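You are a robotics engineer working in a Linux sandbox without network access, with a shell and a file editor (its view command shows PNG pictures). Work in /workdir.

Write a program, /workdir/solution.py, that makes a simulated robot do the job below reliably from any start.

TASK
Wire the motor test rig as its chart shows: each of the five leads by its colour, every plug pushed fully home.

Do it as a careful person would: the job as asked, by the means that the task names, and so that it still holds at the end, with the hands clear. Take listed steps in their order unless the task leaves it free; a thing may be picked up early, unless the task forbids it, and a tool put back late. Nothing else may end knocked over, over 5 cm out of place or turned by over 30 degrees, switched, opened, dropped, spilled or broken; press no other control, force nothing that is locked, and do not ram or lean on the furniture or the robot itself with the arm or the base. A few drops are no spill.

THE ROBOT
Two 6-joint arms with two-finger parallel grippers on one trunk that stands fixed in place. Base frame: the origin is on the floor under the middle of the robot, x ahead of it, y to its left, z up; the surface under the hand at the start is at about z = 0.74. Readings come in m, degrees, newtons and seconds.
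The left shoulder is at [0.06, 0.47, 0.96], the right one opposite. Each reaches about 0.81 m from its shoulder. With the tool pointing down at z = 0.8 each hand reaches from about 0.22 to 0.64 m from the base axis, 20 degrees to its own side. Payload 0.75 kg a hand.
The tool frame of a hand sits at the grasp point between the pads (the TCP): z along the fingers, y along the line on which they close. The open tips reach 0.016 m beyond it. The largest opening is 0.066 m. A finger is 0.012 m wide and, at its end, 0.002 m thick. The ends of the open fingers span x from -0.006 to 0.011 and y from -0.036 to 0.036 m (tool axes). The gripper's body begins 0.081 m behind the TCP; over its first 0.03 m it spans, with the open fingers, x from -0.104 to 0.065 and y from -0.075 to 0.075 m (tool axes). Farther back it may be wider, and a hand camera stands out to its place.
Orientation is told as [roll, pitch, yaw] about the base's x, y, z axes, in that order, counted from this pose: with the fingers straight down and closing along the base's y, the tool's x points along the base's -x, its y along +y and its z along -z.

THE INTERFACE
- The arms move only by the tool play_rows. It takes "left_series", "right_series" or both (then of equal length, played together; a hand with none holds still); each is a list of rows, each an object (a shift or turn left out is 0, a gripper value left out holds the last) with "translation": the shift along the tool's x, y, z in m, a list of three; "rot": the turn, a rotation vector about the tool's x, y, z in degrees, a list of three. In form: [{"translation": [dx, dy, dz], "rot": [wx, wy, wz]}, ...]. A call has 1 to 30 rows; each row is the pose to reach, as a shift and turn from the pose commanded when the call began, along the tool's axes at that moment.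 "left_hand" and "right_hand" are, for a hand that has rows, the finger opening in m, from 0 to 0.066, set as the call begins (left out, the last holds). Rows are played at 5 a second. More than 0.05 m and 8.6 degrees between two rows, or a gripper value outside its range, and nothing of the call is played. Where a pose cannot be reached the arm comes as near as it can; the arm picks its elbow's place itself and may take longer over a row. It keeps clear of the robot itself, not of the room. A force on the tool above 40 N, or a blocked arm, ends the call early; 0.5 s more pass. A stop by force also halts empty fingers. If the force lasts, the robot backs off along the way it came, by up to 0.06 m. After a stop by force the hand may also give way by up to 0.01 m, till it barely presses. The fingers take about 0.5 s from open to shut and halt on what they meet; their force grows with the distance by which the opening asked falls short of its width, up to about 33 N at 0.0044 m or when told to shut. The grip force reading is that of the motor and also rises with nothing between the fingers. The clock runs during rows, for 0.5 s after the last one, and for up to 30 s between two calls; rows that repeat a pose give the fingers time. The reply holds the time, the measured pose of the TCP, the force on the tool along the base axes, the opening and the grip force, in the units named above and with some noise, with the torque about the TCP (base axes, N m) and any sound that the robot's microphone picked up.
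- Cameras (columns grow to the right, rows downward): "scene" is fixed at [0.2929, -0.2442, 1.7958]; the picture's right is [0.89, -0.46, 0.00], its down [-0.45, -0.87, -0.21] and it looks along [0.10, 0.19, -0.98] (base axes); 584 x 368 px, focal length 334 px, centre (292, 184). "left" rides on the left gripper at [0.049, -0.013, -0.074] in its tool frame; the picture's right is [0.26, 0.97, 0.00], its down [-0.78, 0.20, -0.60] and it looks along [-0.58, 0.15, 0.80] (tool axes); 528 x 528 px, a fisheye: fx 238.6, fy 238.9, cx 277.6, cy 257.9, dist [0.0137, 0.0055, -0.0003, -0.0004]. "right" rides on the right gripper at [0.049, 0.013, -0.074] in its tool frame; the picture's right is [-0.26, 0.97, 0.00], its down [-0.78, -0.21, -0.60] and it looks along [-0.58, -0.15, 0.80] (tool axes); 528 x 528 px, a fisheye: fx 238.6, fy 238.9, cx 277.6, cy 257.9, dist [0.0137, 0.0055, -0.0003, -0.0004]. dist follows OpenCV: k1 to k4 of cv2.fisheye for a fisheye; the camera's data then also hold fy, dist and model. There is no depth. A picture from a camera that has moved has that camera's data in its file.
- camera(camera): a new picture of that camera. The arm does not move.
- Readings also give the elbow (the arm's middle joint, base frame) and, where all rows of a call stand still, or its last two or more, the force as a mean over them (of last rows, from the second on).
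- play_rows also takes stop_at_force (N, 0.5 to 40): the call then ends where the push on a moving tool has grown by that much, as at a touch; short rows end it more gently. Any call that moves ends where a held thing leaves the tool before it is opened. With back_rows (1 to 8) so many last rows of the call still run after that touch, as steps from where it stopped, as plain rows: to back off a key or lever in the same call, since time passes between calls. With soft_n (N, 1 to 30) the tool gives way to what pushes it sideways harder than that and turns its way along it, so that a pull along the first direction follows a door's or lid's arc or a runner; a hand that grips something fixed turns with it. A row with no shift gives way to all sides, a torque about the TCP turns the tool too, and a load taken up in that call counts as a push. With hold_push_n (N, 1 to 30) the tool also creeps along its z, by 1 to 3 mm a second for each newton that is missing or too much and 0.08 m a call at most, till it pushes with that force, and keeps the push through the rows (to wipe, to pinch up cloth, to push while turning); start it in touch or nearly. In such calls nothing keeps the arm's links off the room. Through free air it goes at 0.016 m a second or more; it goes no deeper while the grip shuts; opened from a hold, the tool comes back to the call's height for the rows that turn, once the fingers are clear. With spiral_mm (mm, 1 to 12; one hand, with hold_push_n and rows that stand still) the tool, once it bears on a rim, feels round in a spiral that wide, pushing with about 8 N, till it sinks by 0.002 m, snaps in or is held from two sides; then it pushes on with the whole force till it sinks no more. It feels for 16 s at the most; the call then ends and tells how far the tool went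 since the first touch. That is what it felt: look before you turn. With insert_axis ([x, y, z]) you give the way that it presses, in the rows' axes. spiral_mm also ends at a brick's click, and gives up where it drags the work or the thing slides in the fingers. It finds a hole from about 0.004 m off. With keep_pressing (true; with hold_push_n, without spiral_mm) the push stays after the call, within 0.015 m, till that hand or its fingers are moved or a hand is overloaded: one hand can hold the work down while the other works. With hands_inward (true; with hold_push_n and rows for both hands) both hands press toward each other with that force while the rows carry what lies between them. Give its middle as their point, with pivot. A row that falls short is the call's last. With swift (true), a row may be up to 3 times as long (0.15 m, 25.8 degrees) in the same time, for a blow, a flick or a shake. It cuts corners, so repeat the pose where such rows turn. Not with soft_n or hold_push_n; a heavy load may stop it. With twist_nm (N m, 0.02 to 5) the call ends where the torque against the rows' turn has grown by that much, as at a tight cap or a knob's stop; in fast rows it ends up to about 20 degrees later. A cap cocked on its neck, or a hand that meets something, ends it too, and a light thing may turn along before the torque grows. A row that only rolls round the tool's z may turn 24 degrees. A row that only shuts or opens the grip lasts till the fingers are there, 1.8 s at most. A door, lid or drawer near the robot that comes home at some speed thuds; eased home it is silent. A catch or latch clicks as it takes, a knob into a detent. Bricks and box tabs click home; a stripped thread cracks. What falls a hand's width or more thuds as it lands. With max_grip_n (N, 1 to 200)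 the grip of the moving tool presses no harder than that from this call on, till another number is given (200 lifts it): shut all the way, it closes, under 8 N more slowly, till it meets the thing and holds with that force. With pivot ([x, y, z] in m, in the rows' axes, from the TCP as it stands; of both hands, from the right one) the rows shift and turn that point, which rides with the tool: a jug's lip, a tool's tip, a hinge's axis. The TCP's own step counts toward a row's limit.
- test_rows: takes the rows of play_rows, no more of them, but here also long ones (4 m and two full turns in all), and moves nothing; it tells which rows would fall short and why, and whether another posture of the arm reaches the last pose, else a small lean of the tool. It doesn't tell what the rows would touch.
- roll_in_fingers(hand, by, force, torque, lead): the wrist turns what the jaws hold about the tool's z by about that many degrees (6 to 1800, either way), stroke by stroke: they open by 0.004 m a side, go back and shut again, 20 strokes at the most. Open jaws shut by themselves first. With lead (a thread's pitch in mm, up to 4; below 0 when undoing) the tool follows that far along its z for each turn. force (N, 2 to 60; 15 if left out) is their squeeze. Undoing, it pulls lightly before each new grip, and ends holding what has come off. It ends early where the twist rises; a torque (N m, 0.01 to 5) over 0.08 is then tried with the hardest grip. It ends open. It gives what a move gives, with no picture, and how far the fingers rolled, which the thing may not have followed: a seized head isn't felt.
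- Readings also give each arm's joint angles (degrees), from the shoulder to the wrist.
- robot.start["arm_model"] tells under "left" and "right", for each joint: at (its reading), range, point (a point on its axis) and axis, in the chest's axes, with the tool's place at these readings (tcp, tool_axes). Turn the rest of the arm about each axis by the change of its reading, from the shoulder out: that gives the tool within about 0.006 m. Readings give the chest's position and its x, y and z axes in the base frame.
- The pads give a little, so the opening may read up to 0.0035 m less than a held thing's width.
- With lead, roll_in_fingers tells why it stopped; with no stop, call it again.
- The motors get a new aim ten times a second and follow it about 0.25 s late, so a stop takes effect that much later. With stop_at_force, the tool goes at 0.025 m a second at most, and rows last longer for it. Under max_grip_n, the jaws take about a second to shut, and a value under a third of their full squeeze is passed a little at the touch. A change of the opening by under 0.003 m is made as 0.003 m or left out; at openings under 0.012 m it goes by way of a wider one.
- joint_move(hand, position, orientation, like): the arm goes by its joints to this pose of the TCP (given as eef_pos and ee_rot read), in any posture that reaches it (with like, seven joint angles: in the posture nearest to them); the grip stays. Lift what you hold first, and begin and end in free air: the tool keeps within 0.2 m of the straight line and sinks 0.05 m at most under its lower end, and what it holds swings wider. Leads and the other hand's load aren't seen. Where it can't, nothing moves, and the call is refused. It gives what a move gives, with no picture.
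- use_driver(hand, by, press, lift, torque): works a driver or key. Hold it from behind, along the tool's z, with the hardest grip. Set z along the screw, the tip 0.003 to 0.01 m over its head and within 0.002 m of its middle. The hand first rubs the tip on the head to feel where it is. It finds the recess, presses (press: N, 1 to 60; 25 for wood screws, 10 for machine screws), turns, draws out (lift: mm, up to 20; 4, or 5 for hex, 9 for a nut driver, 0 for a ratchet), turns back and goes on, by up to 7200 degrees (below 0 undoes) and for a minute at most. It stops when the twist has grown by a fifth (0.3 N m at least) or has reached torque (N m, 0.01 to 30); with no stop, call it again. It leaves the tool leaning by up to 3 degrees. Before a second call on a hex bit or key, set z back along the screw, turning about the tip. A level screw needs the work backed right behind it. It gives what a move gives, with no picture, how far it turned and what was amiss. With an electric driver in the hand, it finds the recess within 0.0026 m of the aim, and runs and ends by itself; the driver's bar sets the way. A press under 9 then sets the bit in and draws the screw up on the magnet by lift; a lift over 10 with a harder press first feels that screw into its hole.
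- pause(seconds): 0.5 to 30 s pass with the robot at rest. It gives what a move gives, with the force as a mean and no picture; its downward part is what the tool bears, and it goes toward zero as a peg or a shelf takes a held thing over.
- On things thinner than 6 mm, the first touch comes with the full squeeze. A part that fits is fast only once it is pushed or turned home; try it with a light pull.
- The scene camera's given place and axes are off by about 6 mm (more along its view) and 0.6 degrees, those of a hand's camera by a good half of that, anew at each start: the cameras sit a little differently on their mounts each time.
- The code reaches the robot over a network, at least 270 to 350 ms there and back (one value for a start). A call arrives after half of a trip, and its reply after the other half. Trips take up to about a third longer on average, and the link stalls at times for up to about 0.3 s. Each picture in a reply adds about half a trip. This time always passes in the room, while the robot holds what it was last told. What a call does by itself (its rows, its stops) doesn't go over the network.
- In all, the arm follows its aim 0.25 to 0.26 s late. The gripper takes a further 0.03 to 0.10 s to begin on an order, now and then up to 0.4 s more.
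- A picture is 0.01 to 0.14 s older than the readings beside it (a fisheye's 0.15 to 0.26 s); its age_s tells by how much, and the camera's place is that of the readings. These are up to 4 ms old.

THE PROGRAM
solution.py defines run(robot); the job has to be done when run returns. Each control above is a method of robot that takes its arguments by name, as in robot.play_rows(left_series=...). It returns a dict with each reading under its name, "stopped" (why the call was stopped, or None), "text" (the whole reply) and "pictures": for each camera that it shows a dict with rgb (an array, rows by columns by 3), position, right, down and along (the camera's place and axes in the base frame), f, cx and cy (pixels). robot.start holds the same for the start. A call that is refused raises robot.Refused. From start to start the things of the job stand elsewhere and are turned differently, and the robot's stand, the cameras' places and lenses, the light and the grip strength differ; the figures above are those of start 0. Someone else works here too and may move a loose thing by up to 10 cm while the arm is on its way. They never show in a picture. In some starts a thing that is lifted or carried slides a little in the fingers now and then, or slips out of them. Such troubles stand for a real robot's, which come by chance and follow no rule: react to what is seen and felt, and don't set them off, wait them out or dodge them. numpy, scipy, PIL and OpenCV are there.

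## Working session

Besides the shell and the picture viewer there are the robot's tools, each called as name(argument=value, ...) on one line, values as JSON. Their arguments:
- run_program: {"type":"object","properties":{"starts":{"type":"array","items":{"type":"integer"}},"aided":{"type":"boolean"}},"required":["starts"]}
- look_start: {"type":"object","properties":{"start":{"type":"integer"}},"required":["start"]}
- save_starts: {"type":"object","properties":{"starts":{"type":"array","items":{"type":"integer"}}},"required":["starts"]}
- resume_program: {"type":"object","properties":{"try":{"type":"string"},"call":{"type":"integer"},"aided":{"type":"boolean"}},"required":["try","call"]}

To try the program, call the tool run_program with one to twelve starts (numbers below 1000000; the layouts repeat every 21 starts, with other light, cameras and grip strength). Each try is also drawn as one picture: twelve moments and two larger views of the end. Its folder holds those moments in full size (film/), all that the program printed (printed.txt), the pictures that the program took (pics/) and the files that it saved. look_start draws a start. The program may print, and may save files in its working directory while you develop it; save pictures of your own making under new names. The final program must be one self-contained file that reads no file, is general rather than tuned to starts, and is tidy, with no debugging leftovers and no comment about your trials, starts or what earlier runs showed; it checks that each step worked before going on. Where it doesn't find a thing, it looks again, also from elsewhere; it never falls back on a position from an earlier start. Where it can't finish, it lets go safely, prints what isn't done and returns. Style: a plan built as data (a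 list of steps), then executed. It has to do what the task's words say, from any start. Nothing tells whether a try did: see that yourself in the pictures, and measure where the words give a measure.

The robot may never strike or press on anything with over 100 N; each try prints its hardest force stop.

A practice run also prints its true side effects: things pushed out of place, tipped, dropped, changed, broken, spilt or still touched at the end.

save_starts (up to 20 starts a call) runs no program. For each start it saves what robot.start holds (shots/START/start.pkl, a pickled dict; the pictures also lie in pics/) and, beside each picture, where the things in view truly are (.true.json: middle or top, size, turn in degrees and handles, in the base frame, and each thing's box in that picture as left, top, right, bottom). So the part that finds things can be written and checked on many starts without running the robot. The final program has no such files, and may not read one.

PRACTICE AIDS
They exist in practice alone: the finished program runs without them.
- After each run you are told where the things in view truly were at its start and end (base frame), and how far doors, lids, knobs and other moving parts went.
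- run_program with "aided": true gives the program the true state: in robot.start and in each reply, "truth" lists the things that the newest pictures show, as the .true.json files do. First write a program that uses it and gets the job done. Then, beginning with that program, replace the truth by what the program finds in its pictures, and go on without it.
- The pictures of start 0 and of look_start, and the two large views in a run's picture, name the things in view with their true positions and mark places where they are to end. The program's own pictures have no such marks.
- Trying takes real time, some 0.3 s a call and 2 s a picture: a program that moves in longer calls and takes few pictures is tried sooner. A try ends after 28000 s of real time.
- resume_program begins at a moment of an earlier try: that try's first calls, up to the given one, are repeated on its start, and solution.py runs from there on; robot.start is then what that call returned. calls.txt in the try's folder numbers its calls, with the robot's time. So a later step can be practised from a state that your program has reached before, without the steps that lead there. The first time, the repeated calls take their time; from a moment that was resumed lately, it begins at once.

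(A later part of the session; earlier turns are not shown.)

View /workdir/v/s0_scene.png

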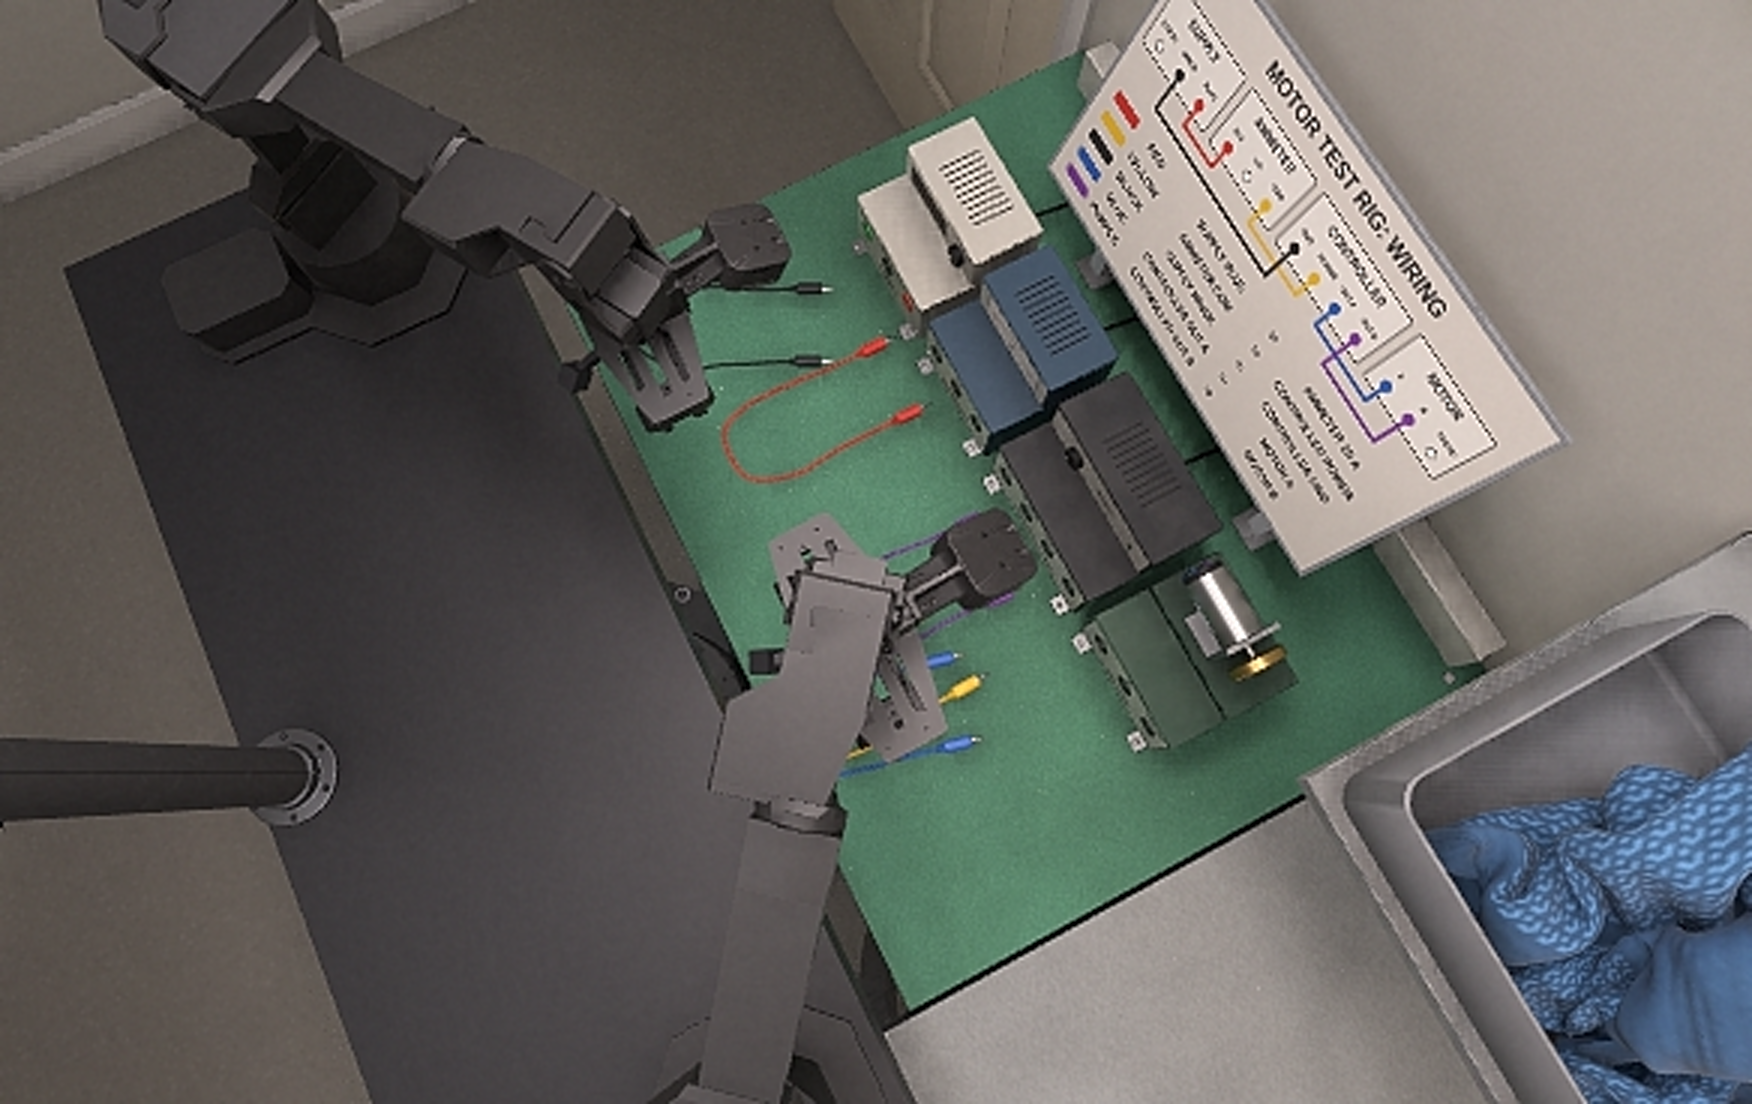

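View /workdir/v/s0_right.png

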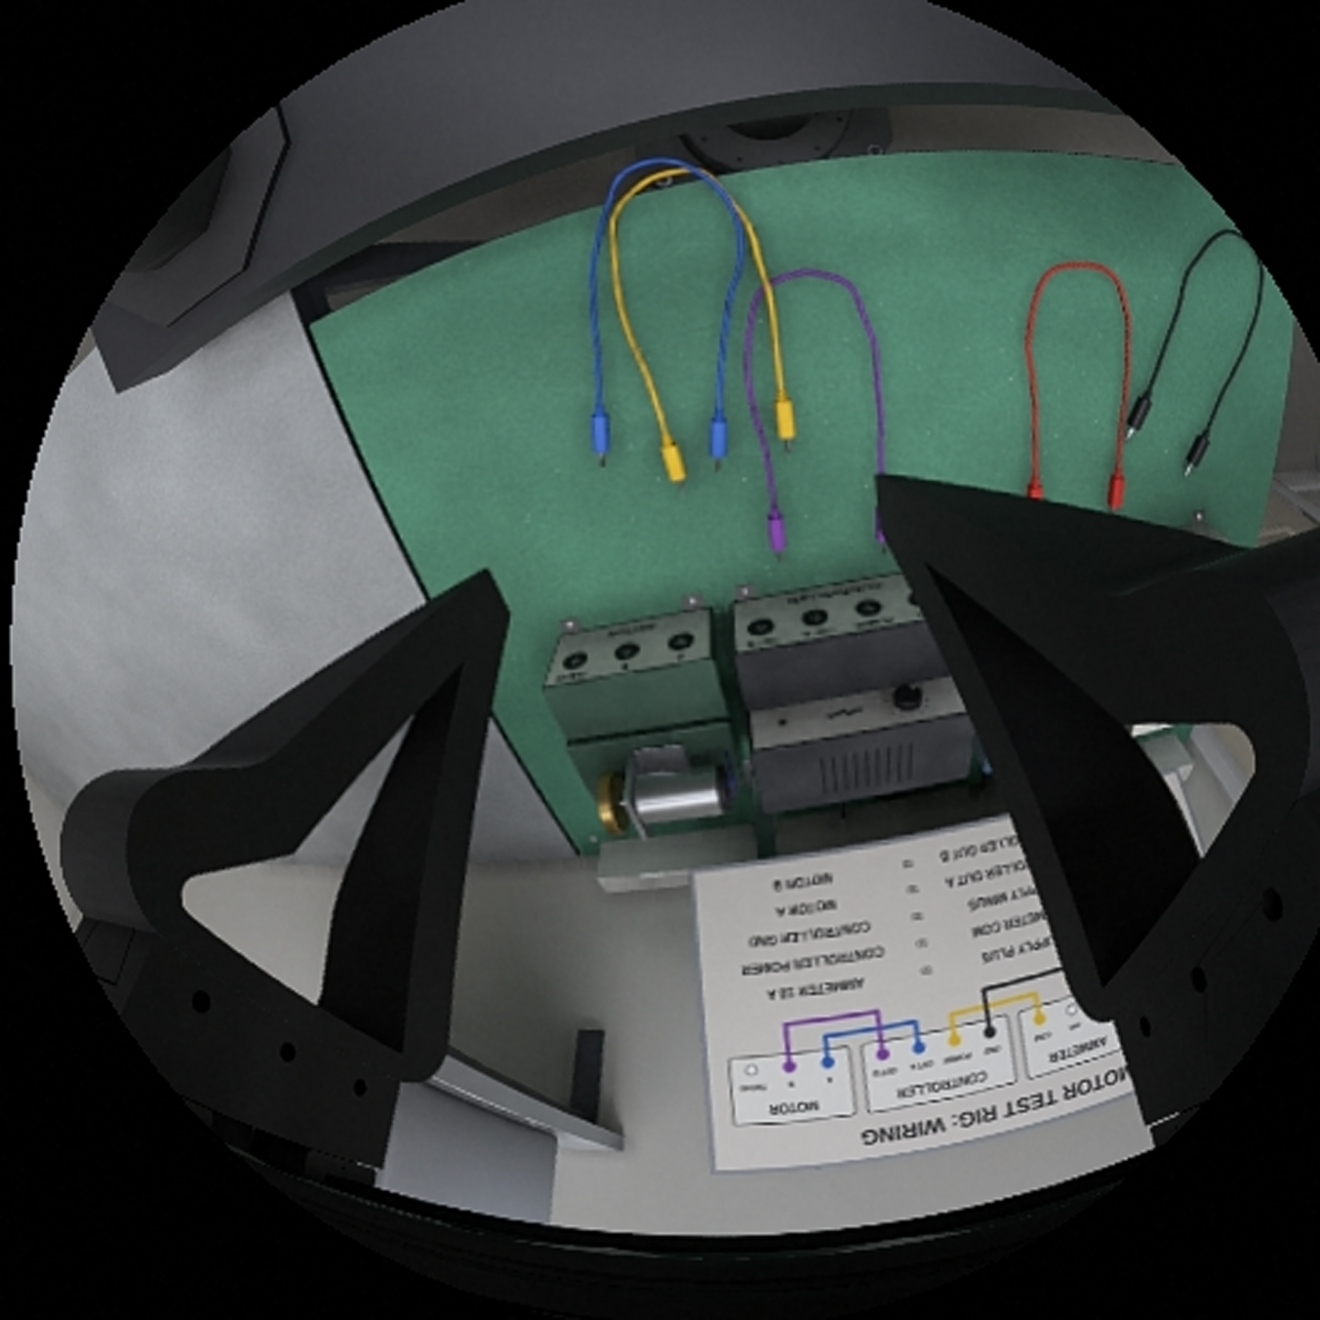

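View /workdir/v/scenes_a.png

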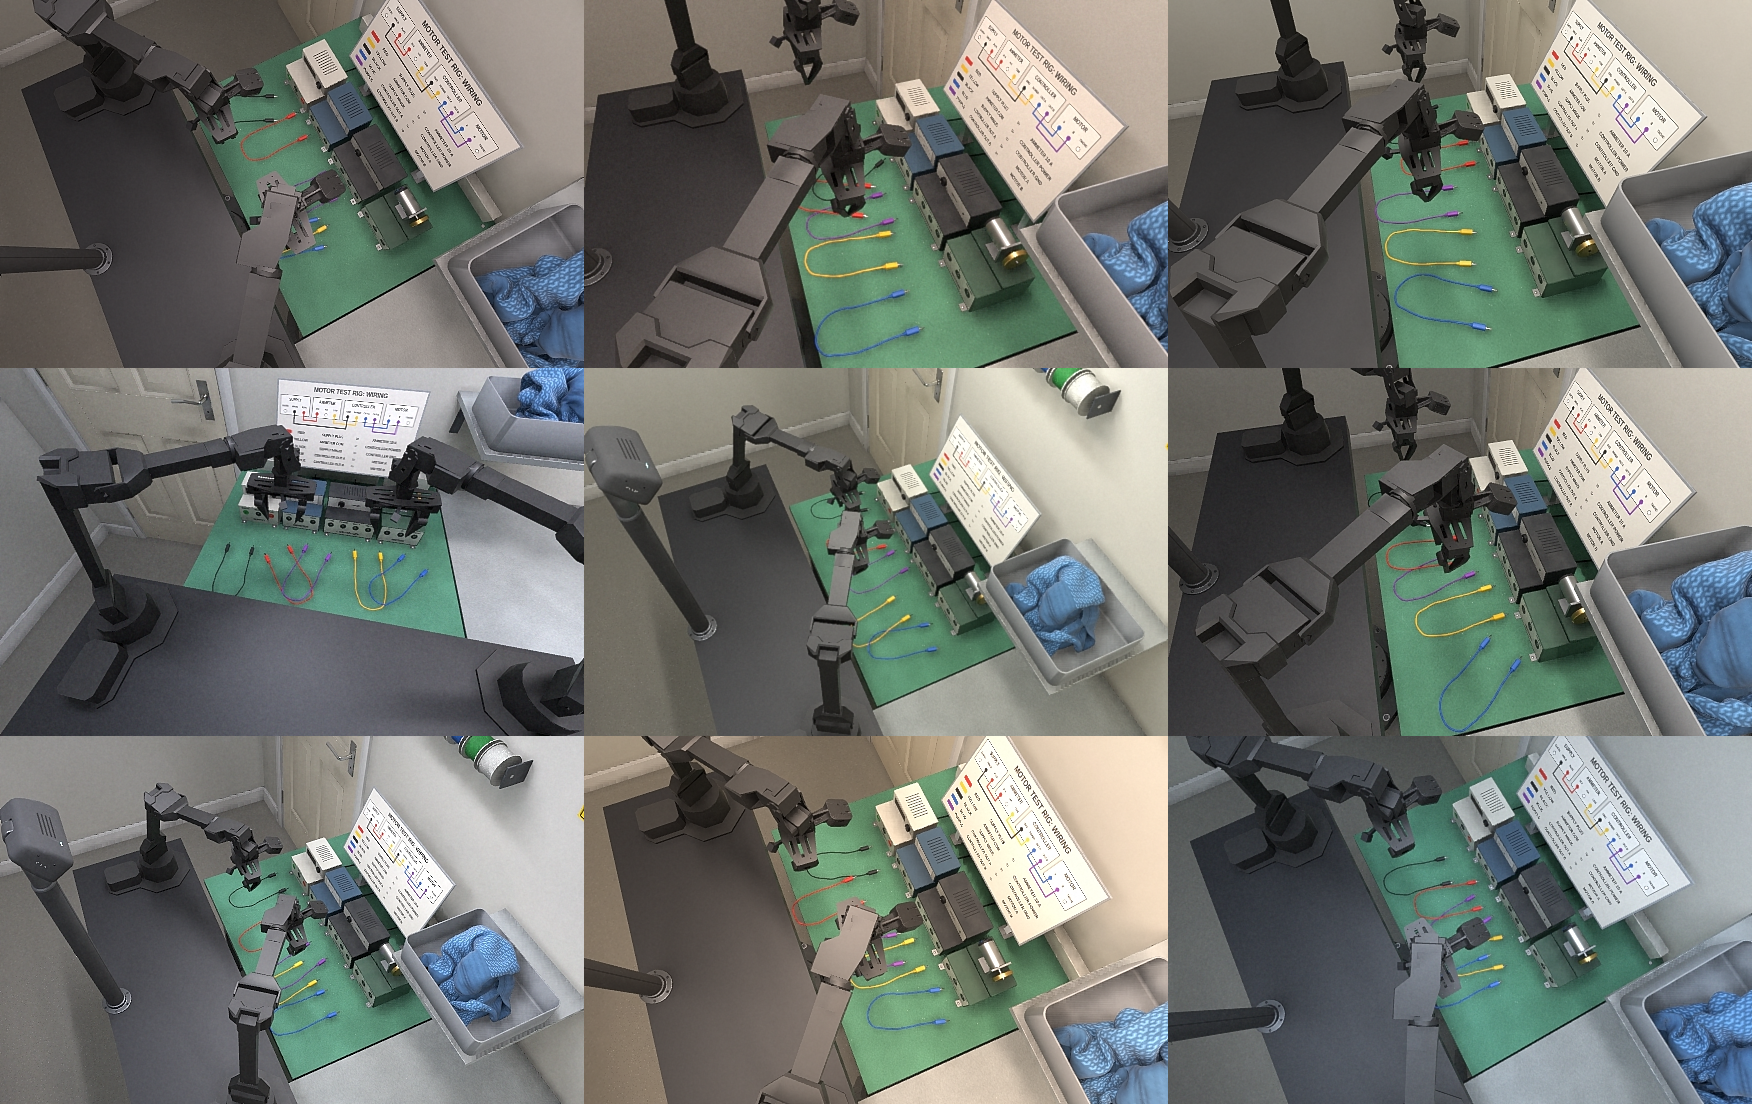

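View /workdir/v/scenes_b.png

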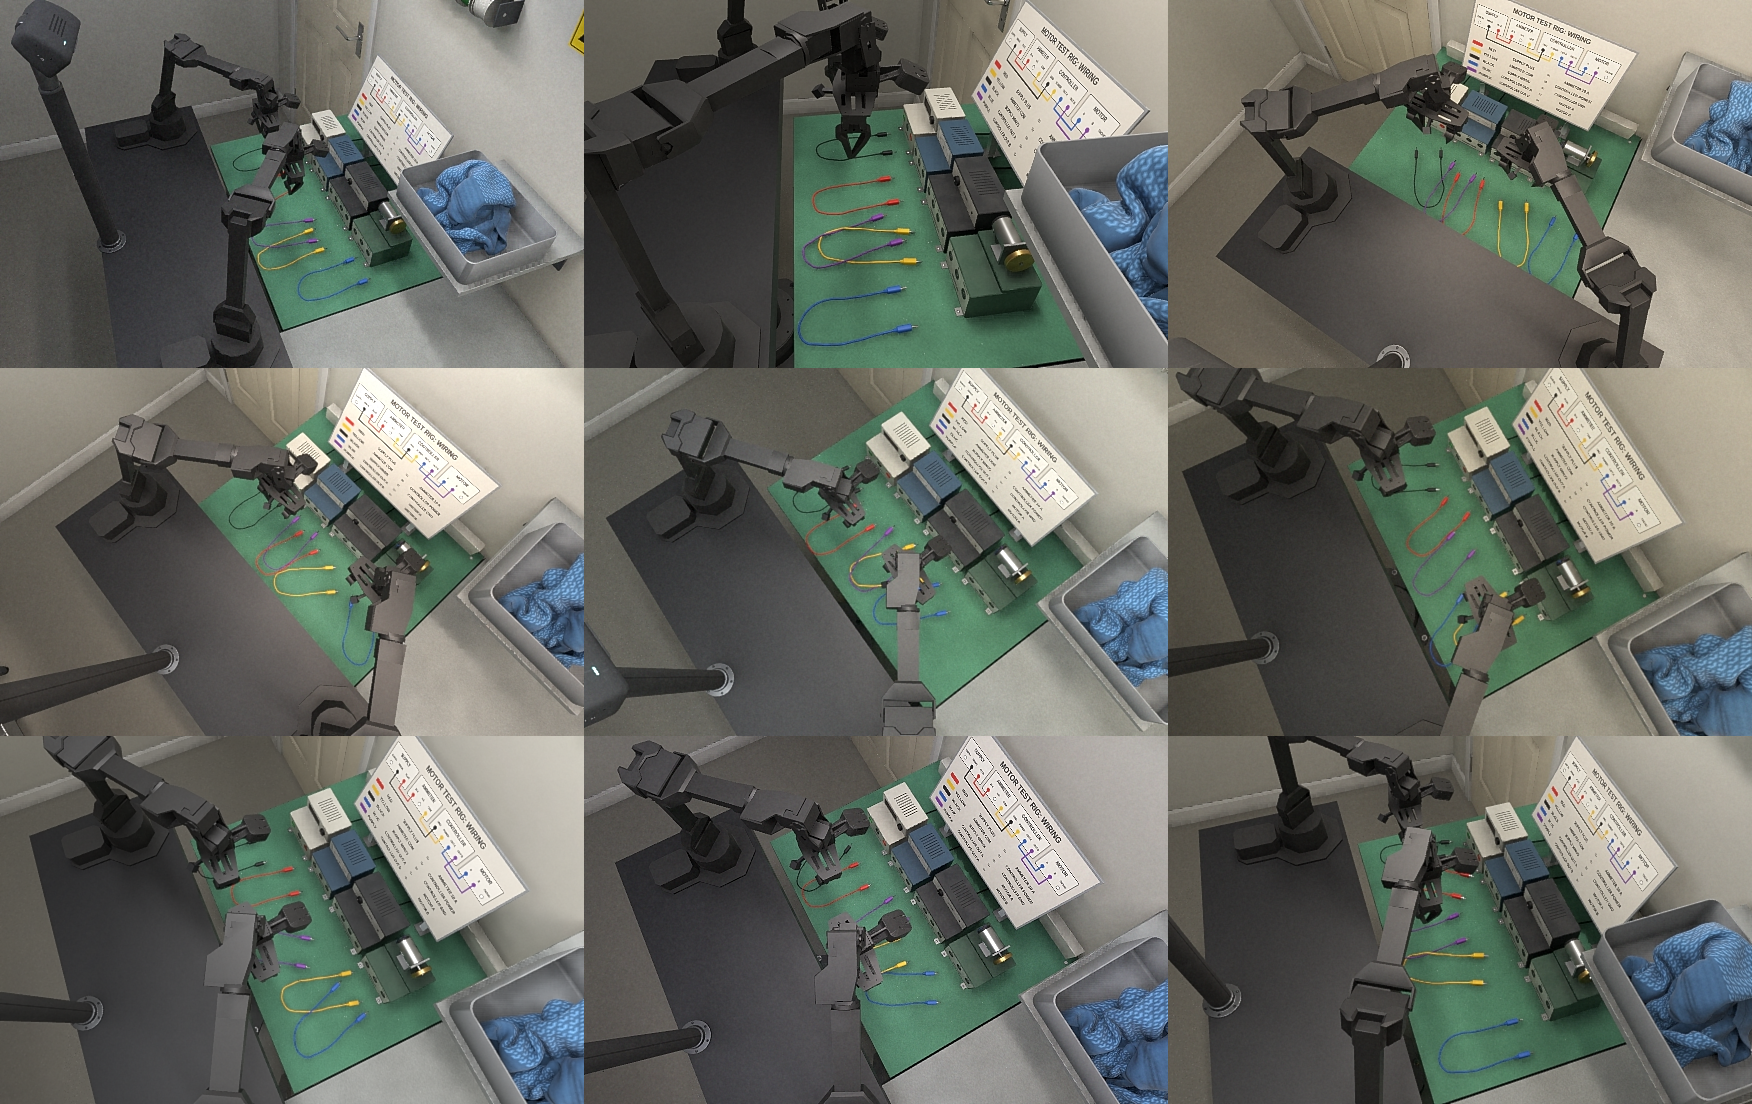

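```bash
cd /workdir; python3 -c "
import json,pickle,numpy as np
for i in range(20):
    s=pickle.load(open(f'shots/{i}/start.pkl','rb'))
    T={}
    for c in ['scene','left','right']:
        for t in json.load(open(f'shots/{i}/pics/000_{c}.true.json'))['things']:
            T[(t['name'],tuple(t['centre']))]=t
    print(i,'L',s['left_eef_pos'],'R',s['right_eef_pos'],'chest',s['chest position'],s['chest axes'][0], 'sh',s['arm_model']['left']['point'][1],s['arm_model']['right']['point'][1])
    print('   scene',s['pictures']['scene']['position'],s['pictures']['scene']['f'],'left f',[s['pictures']['left'][k] for k in ['f','fy','cx','cy']],[s['pictures']['right'][k] for k in ['f','fy','cx','cy']])
    print('   ',' '.join(f\"{k[0][:3]}({t['centre'][0]:.3f},{t['centre'][1]:.3f},{t['centre'][2]:.3f},{t['yaw']-90:.0f})\" for k,t in sorted(T.items()) if 'plug' in k[0]))
    print('   ',set(k[0] for k in T if 'test' not in k[0]))
"
python3 -c "
import cv2,numpy as np
ims=[cv2.imread(f'shots/{i}/pics/000_right.png') for i in range(20)]
cv2.imwrite('v/r_a.png',np.vstack([np.hstack(ims[r*3:r*3+3]) for r in range(3)]))
ims=[cv2.imread(f'shots/{i}/pics/000_left.png') for i in range(20)]
cv2.imwrite('v/l_a.png',np.vstack([np.hstack(ims[9+r*3:9+r*3+3]) for r in range(3)]))
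im=cv2.imread('shots/3/pics/000_scene.png')[:260,170:480]
cv2.imwrite('v/s3.png',cv2.resize(im,None,fx=5,fy=5,interpolation=cv2.INTER_CUBIC))
"
```

```text
0 L [0.2736, 0.0935, 1.0766] R [0.3082, -0.1731, 1.1055] chest [-0.0, -0.0001, 0.9599] [1.0, 0.0004, 0.0] sh [0.06, 0.47, 0.0] [0.06, -0.47, 0.0]
   scene [ 0.2929 -0.2442  1.7958] 333.9 left f [238.6, 238.9, 277.6, 257.9] [238.6, 238.9, 277.6, 257.9]
    bla(0.421,0.184,0.746,-27) bla(0.461,0.262,0.746,-27) blu(0.371,-0.261,0.746,-13) blu(0.395,-0.177,0.746,-13) pur(0.482,-0.146,0.746,-4) red(0.492,0.079,0.746,-1) red(0.494,0.167,0.746,-1) yel(0.390,-0.125,0.746,-3) yel(0.406,-0.212,0.746,2)
    set()
1 L [0.3141, 0.1616, 1.1017] R [0.3199, -0.149, 1.0463] chest [0.0001, 0.0, 0.9601] [1.0, 0.0, 0.0] sh [0.06, 0.47, 0.0] [0.06, -0.47, 0.0]
   scene [ 0.2257 -0.5657  1.6168] 408.4 left f [238.6, 238.9, 277.6, 257.9] [238.6, 238.9, 277.6, 257.9]
    bla(0.451,0.244,0.746,29) bla(0.494,0.167,0.746,29) blu(0.408,-0.308,0.746,0) blu(0.409,-0.220,0.746,0) pur(0.452,-0.029,0.746,0) pur(0.452,0.059,0.746,0) red(0.384,0.012,0.746,-25) red(0.432,0.098,0.746,-24) yel(0.418,-0.150,0.746,-9) yel(0.432,-0.063,0.746,-9)
    set()
2 L [0.3657, 0.2006, 1.0191] R [0.3247, -0.1367, 1.0191] chest [-0.0001, -0.0001, 0.96] [1.0, 0.0, 0.0] sh [0.06, 0.47, 0.0] [0.06, -0.47, 0.0]
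   scene [ 0.2846 -0.5803  1.5747] 375.8 left f [238.6, 238.9, 277.6, 257.9] [238.6, 238.9, 277.6, 257.9]
    bla(0.444,0.395,0.746,18) bla(0.471,0.312,0.746,18) blu(0.388,-0.335,0.746,-27) blu(0.427,-0.256,0.746,-27) pur(0.402,-0.037,0.746,-5) pur(0.410,0.051,0.746,-5) red(0.494,0.120,0.746,-1) red(0.496,0.208,0.746,-1) yel(0.398,-0.185,0.746,-17) yel(0.424,-0.101,0.746,-17)
    set()
3 L [0.3254, 0.1364, 1.0187] R [0.3297, -0.1248, 1.0187] chest [0.0, -0.0002, 0.9601] [1.0, 0.0, 0.0] sh [0.06, 0.47, 0.0] [0.06, -0.47, 0.0]
   scene [-0.131   0.0152  1.4932] 267.6 left f [238.6, 238.9, 277.6, 257.9] [238.6, 238.9, 277.6, 257.9]
    bla(0.398,0.354,0.746,2) bla(0.401,0.266,0.746,2) blu(0.424,-0.320,0.746,-40) blu(0.474,-0.250,0.746,-37) pur(0.426,0.000,0.746,-19) pur(0.449,0.083,0.746,-13) red(0.378,0.206,0.746,35) red(0.432,0.136,0.747,34) yel(0.456,-0.089,0.746,6) yel(0.464,-0.176,0.746,5)
    set()
4 L [0.3321, 0.1194, 1.019] R [0.266, -0.1131, 1.0723] chest [0.0, 0.0002, 0.96] [1.0, 0.0004, 0.0] sh [0.06, 0.47, 0.0] [0.06, -0.47, 0.0]
   scene [ 0.0063 -0.8573  2.2632] 505.5 left f [238.6, 238.9, 277.6, 257.9] [238.6, 238.9, 277.6, 257.9]
    bla(0.468,0.303,0.746,-10) bla(0.483,0.389,0.746,-10) blu(0.444,-0.319,0.746,-12) blu(0.460,-0.231,0.746,-13) pur(0.478,0.078,0.746,9) pur(0.492,-0.009,0.746,9) red(0.461,0.116,0.746,-11) red(0.478,0.202,0.746,-11) yel(0.399,-0.098,0.746,14) yel(0.414,-0.184,0.746,11)
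    set()
5 L [0.3292, 0.1276, 1.0186] R [0.3537, -0.2215, 1.0598] chest [0.0, -0.0, 0.96] [1.0, 0.0004, 0.0] sh [0.06, 0.47, 0.0] [0.06, -0.47, 0.0]
   scene [ 0.2823 -0.651   1.6228] 395.5 left f [238.6, 238.9, 277.6, 257.9] [238.6, 238.9, 277.6, 257.9]
    bla(0.356,0.128,0.746,-34) bla(0.405,0.201,0.746,-34) blu(0.434,-0.281,0.746,38) blu(0.489,-0.350,0.746,38) pur(0.431,0.004,0.746,11) pur(0.449,-0.082,0.746,11) red(0.429,-0.036,0.746,-6) red(0.438,0.052,0.746,-6) yel(0.480,-0.134,0.746,5) yel(0.488,-0.222,0.746,5)
    set()
6 L [0.2749, 0.0893, 1.0851] R [0.3241, -0.1389, 1.0186] chest [0.0, 0.0001, 0.9599] [1.0, 0.0, 0.0] sh [0.06, 0.47, 0.0] [0.06, -0.47, 0.0]
   scene [ 1.4000e-03 -8.6910e-01  2.2543e+00] 505.5 left f [238.6, 238.9, 277.6, 257.9] [238.6, 238.9, 277.6, 257.9]
    bla(0.460,0.351,0.746,4) bla(0.467,0.264,0.746,4) blu(0.409,-0.277,0.746,0) blu(0.409,-0.189,0.746,0) pur(0.444,0.002,0.746,14) pur(0.465,-0.083,0.746,14) red(0.415,0.182,0.746,15) red(0.438,0.096,0.746,15) yel(0.388,-0.060,0.746,8) yel(0.401,-0.147,0.746,8)
    set()
7 L [0.2766, 0.083, 1.0753] R [0.3158, -0.1585, 1.0759] chest [-0.0, -0.0001, 0.96] [1.0, 0.0004, 0.0] sh [0.06, 0.47, 0.0] [0.06, -0.47, 0.0]
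   scene [ 0.284  -0.3195  1.7979] 364.3 left f [238.6, 238.9, 277.6, 257.9] [238.6, 238.9, 277.6, 257.9]
    bla(0.462,0.126,0.746,-5) bla(0.469,0.213,0.746,-5) blu(0.465,-0.368,0.746,-15) blu(0.489,-0.283,0.746,-15) pur(0.422,-0.173,0.746,-10) pur(0.438,-0.086,0.746,-10) red(0.382,0.132,0.746,1) red(0.384,0.044,0.746,1) yel(0.474,-0.211,0.746,-2) yel(0.478,-0.123,0.746,-2)
    set()
8 L [0.3104, 0.1706, 1.1059] R [0.267, -0.1105, 1.0737] chest [0.0002, -0.0, 0.9599] [1.0, 0.0004, 0.0] sh [0.06, 0.47, 0.0] [0.06, -0.47, 0.0]
   scene [ 0.2822 -0.1892  1.789 ] 329.8 left f [238.6, 238.9, 277.6, 257.9] [238.6, 238.9, 277.6, 257.9]
    bla(0.411,0.142,0.746,-14) bla(0.433,0.228,0.746,-14) blu(0.392,-0.215,0.746,-6) blu(0.401,-0.127,0.746,-6) pur(0.457,0.062,0.746,2) pur(0.470,-0.026,0.746,6) red(0.459,0.020,0.746,-13) red(0.486,0.106,0.746,-17) yel(0.429,-0.176,0.746,-16) yel(0.471,-0.094,0.746,-17)
    set()
9 L [0.3346, 0.1114, 1.0186] R [0.3313, -0.1199, 1.0186] chest [-0.0001, -0.0001, 0.9599] [1.0, 0.0, 0.0] sh [0.06, 0.47, 0.0] [0.06, -0.47, 0.0]
   scene [-0.0339 -1.0976  2.0773] 505.5 left f [238.6, 238.9, 277.6, 257.9] [238.6, 238.9, 277.6, 257.9]
    bla(0.454,0.367,0.746,10) bla(0.469,0.280,0.746,10) blu(0.492,-0.262,0.746,3) blu(0.497,-0.349,0.746,3) pur(0.410,-0.148,0.746,-10) pur(0.431,-0.061,0.746,-13) red(0.427,0.190,0.746,15) red(0.449,0.104,0.746,15) yel(0.413,-0.104,0.746,4) yel(0.416,-0.192,0.746,1)
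    set()
10 L [0.3436, 0.0783, 1.0179] R [0.3479, -0.2314, 1.0755] chest [0.0, 0.0, 0.96] [1.0, 0.0, 0.0] sh [0.06, 0.47, 0.0] [0.06, -0.47, 0.0]
   scene [ 0.3046 -0.7845  1.4942] 420.2 left f [238.6, 238.9, 277.6, 257.9] [238.6, 238.9, 277.6, 257.9]
    bla(0.473,0.207,0.746,1) bla(0.475,0.119,0.746,1) blu(0.415,-0.327,0.746,3) blu(0.420,-0.415,0.746,3) pur(0.410,-0.122,0.746,16) pur(0.442,-0.204,0.746,11) red(0.451,0.011,0.746,4) red(0.458,-0.077,0.746,4) yel(0.462,-0.262,0.746,-9) yel(0.464,-0.176,0.746,-12)
    set()
11 L [0.3118, 0.1669, 1.1082] R [0.3482, -0.0531, 1.0172] chest [-0.0001, 0.0002, 0.96] [1.0, 0.0, 0.0] sh [0.06, 0.47, 0.0] [0.06, -0.47, 0.0]
   scene [-0.0029 -0.0774  1.7776] 320.6 left f [238.6, 238.9, 277.6, 257.9] [238.6, 238.9, 277.6, 257.9]
    bla(0.367,0.315,0.746,31) bla(0.412,0.239,0.746,31) blu(0.383,-0.300,0.746,-2) blu(0.387,-0.213,0.746,-2) pur(0.387,0.092,0.746,-5) pur(0.392,0.179,0.746,-1) red(0.364,0.141,0.746,5) red(0.385,0.054,0.746,12) yel(0.348,-0.036,0.746,26) yel(0.387,-0.115,0.746,26)
    set()
12 L [0.3429, 0.0807, 1.0183] R [0.3422, -0.2404, 1.0643] chest [-0.0001, 0.0, 0.9599] [1.0, 0.0, 0.0] sh [0.06, 0.47, 0.0] [0.06, -0.47, 0.0]
   scene [ 0.1539 -0.1798  1.7962] 295.5 left f [238.6, 238.9, 277.6, 257.9] [238.6, 238.9, 277.6, 257.9]
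    bla(0.423,0.184,0.746,-5) bla(0.430,0.271,0.746,-5) blu(0.364,-0.259,0.746,37) blu(0.418,-0.329,0.746,37) pur(0.422,0.099,0.746,1) pur(0.431,0.006,0.746,5) red(0.388,-0.041,0.746,-20) red(0.395,0.049,0.746,-13) yel(0.336,-0.190,0.746,-38) yel(0.390,-0.120,0.746,-38)
    set()
13 L [0.3232, 0.1428, 1.0189] R [0.3352, -0.1085, 1.0187] chest [-0.0001, 0.0, 0.96] [1.0, 0.0, 0.0] sh [0.06, 0.47, 0.0] [0.06, -0.47, 0.0]
   scene [ 0.1651 -0.2558  2.1324] 460.0 left f [238.6, 238.9, 277.6, 257.9] [238.6, 238.9, 277.6, 257.9]
    bla(0.438,0.260,0.746,-10) bla(0.453,0.347,0.746,-10) blu(0.416,-0.214,0.746,-24) blu(0.452,-0.134,0.746,-24) pur(0.442,0.089,0.746,10) pur(0.456,-0.032,0.746,0) red(0.401,0.133,0.746,-6) red(0.409,0.220,0.746,-6) yel(0.423,-0.095,0.746,-33) yel(0.464,0.008,0.746,-19)
    set()
14 L [0.314, 0.1633, 1.1076] R [0.3687, -0.1957, 1.0193] chest [-0.0001, -0.0001, 0.96] [1.0, 0.0004, 0.0] sh [0.06, 0.47, 0.0] [0.06, -0.47, 0.0]
   scene [ 0.3094 -0.1685  1.8017] 333.5 left f [238.6, 238.9, 277.6, 257.9] [238.6, 238.9, 277.6, 257.9]
    bla(0.422,0.231,0.746,-25) bla(0.460,0.311,0.746,-25) blu(0.342,-0.125,0.746,30) blu(0.386,-0.201,0.746,30) pur(0.407,0.065,0.746,20) pur(0.437,-0.017,0.746,20) red(0.442,0.179,0.746,27) red(0.481,0.101,0.746,27) yel(0.462,-0.179,0.746,8) yel(0.474,-0.267,0.746,9)
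    set()
15 L [0.2694, 0.1049, 1.0757] R [0.2719, -0.0953, 1.0627] chest [0.0001, -0.0001, 0.9601] [1.0, 0.0, 0.0] sh [0.06, 0.47, 0.0] [0.06, -0.47, 0.0]
   scene [ 0.2748 -0.2671  1.7654] 341.8 left f [238.6, 238.9, 277.6, 257.9] [238.6, 238.9, 277.6, 257.9]
    bla(0.390,0.258,0.746,-6) bla(0.400,0.345,0.746,-6) blu(0.437,-0.204,0.746,20) blu(0.465,-0.312,0.746,13) pur(0.371,-0.108,0.746,-35) pur(0.421,-0.036,0.746,-35) red(0.451,0.113,0.746,-11) red(0.467,0.200,0.746,-11) yel(0.464,-0.269,0.746,-14) yel(0.484,-0.183,0.746,-13)
    set()
16 L [0.3127, 0.1654, 1.0942] R [0.2818, -0.0582, 1.0852] chest [-0.0, -0.0001, 0.9599] [1.0, 0.0004, 0.0] sh [0.06, 0.47, 0.0] [0.06, -0.47, 0.0]
   scene [ 0.2828 -0.153   1.7962] 332.9 left f [238.6, 238.9, 277.6, 257.9] [238.6, 238.9, 277.6, 257.9]
    bla(0.389,0.417,0.746,28) bla(0.430,0.338,0.746,26) blu(0.424,-0.239,0.746,-27) blu(0.463,-0.161,0.746,-26) pur(0.467,0.112,0.746,7) pur(0.478,0.025,0.746,7) red(0.417,0.188,0.746,-5) red(0.424,0.274,0.746,-5) yel(0.400,-0.093,0.746,-7) yel(0.424,-0.015,0.746,-6)
    set()
17 L [0.3092, 0.1718, 1.0643] R [0.2835, -0.0507, 1.0731] chest [0.0, -0.0, 0.96] [1.0, 0.0, 0.0] sh [0.06, 0.47, 0.0] [0.06, -0.47, 0.0]
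   scene [ 0.1595 -0.6708  1.9236] 505.5 left f [238.6, 238.9, 277.6, 257.9] [238.6, 238.9, 277.6, 257.9]
    bla(0.445,0.352,0.747,2) bla(0.475,0.408,0.746,-14) blu(0.447,-0.318,0.746,-3) blu(0.451,-0.231,0.746,-3) pur(0.405,0.038,0.746,4) pur(0.412,0.124,0.746,10) red(0.442,0.188,0.746,-35) red(0.493,0.260,0.746,-34) yel(0.406,-0.101,0.746,-21) yel(0.436,-0.023,0.746,-18)
    set()
18 L [0.331, 0.1239, 1.0429] R [0.3242, -0.1385, 1.0186] chest [0.0, -0.0, 0.9598] [1.0, 0.0, 0.0] sh [0.06, 0.47, 0.0] [0.06, -0.47, 0.0]
   scene [-0.1589 -0.7388  2.2778] 505.5 left f [238.6, 238.9, 277.6, 257.9] [238.6, 238.9, 277.6, 257.9]
    bla(0.366,0.254,0.746,-19) bla(0.395,0.337,0.746,-19) blu(0.368,-0.199,0.746,18) blu(0.395,-0.283,0.746,18) pur(0.468,-0.080,0.746,14) red(0.352,0.094,0.746,-33) red(0.400,0.167,0.746,-33) yel(0.385,-0.047,0.746,20) yel(0.427,-0.156,0.746,10)
    set()
19 L [0.3309, 0.1241, 1.0189] R [0.3256, -0.1363, 1.0184] chest [-0.0002, -0.0001, 0.9601] [1.0, 0.0004, 0.0] sh [0.06, 0.47, 0.0] [0.06, -0.47, 0.0]
   scene [ 0.1585 -0.7217  1.9231] 505.5 left f [238.6, 238.9, 277.6, 257.9] [238.6, 238.9, 277.6, 257.9]
    bla(0.470,0.263,0.746,-8) bla(0.482,0.350,0.746,-8) blu(0.419,-0.349,0.746,-27) blu(0.459,-0.270,0.746,-27) pur(0.419,0.031,0.746,-1) pur(0.428,-0.045,0.746,2) red(0.446,0.201,0.746,33) red(0.493,0.127,0.746,33) yel(0.421,-0.189,0.746,-15) yel(0.443,-0.104,0.746,-15)
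    set()
```

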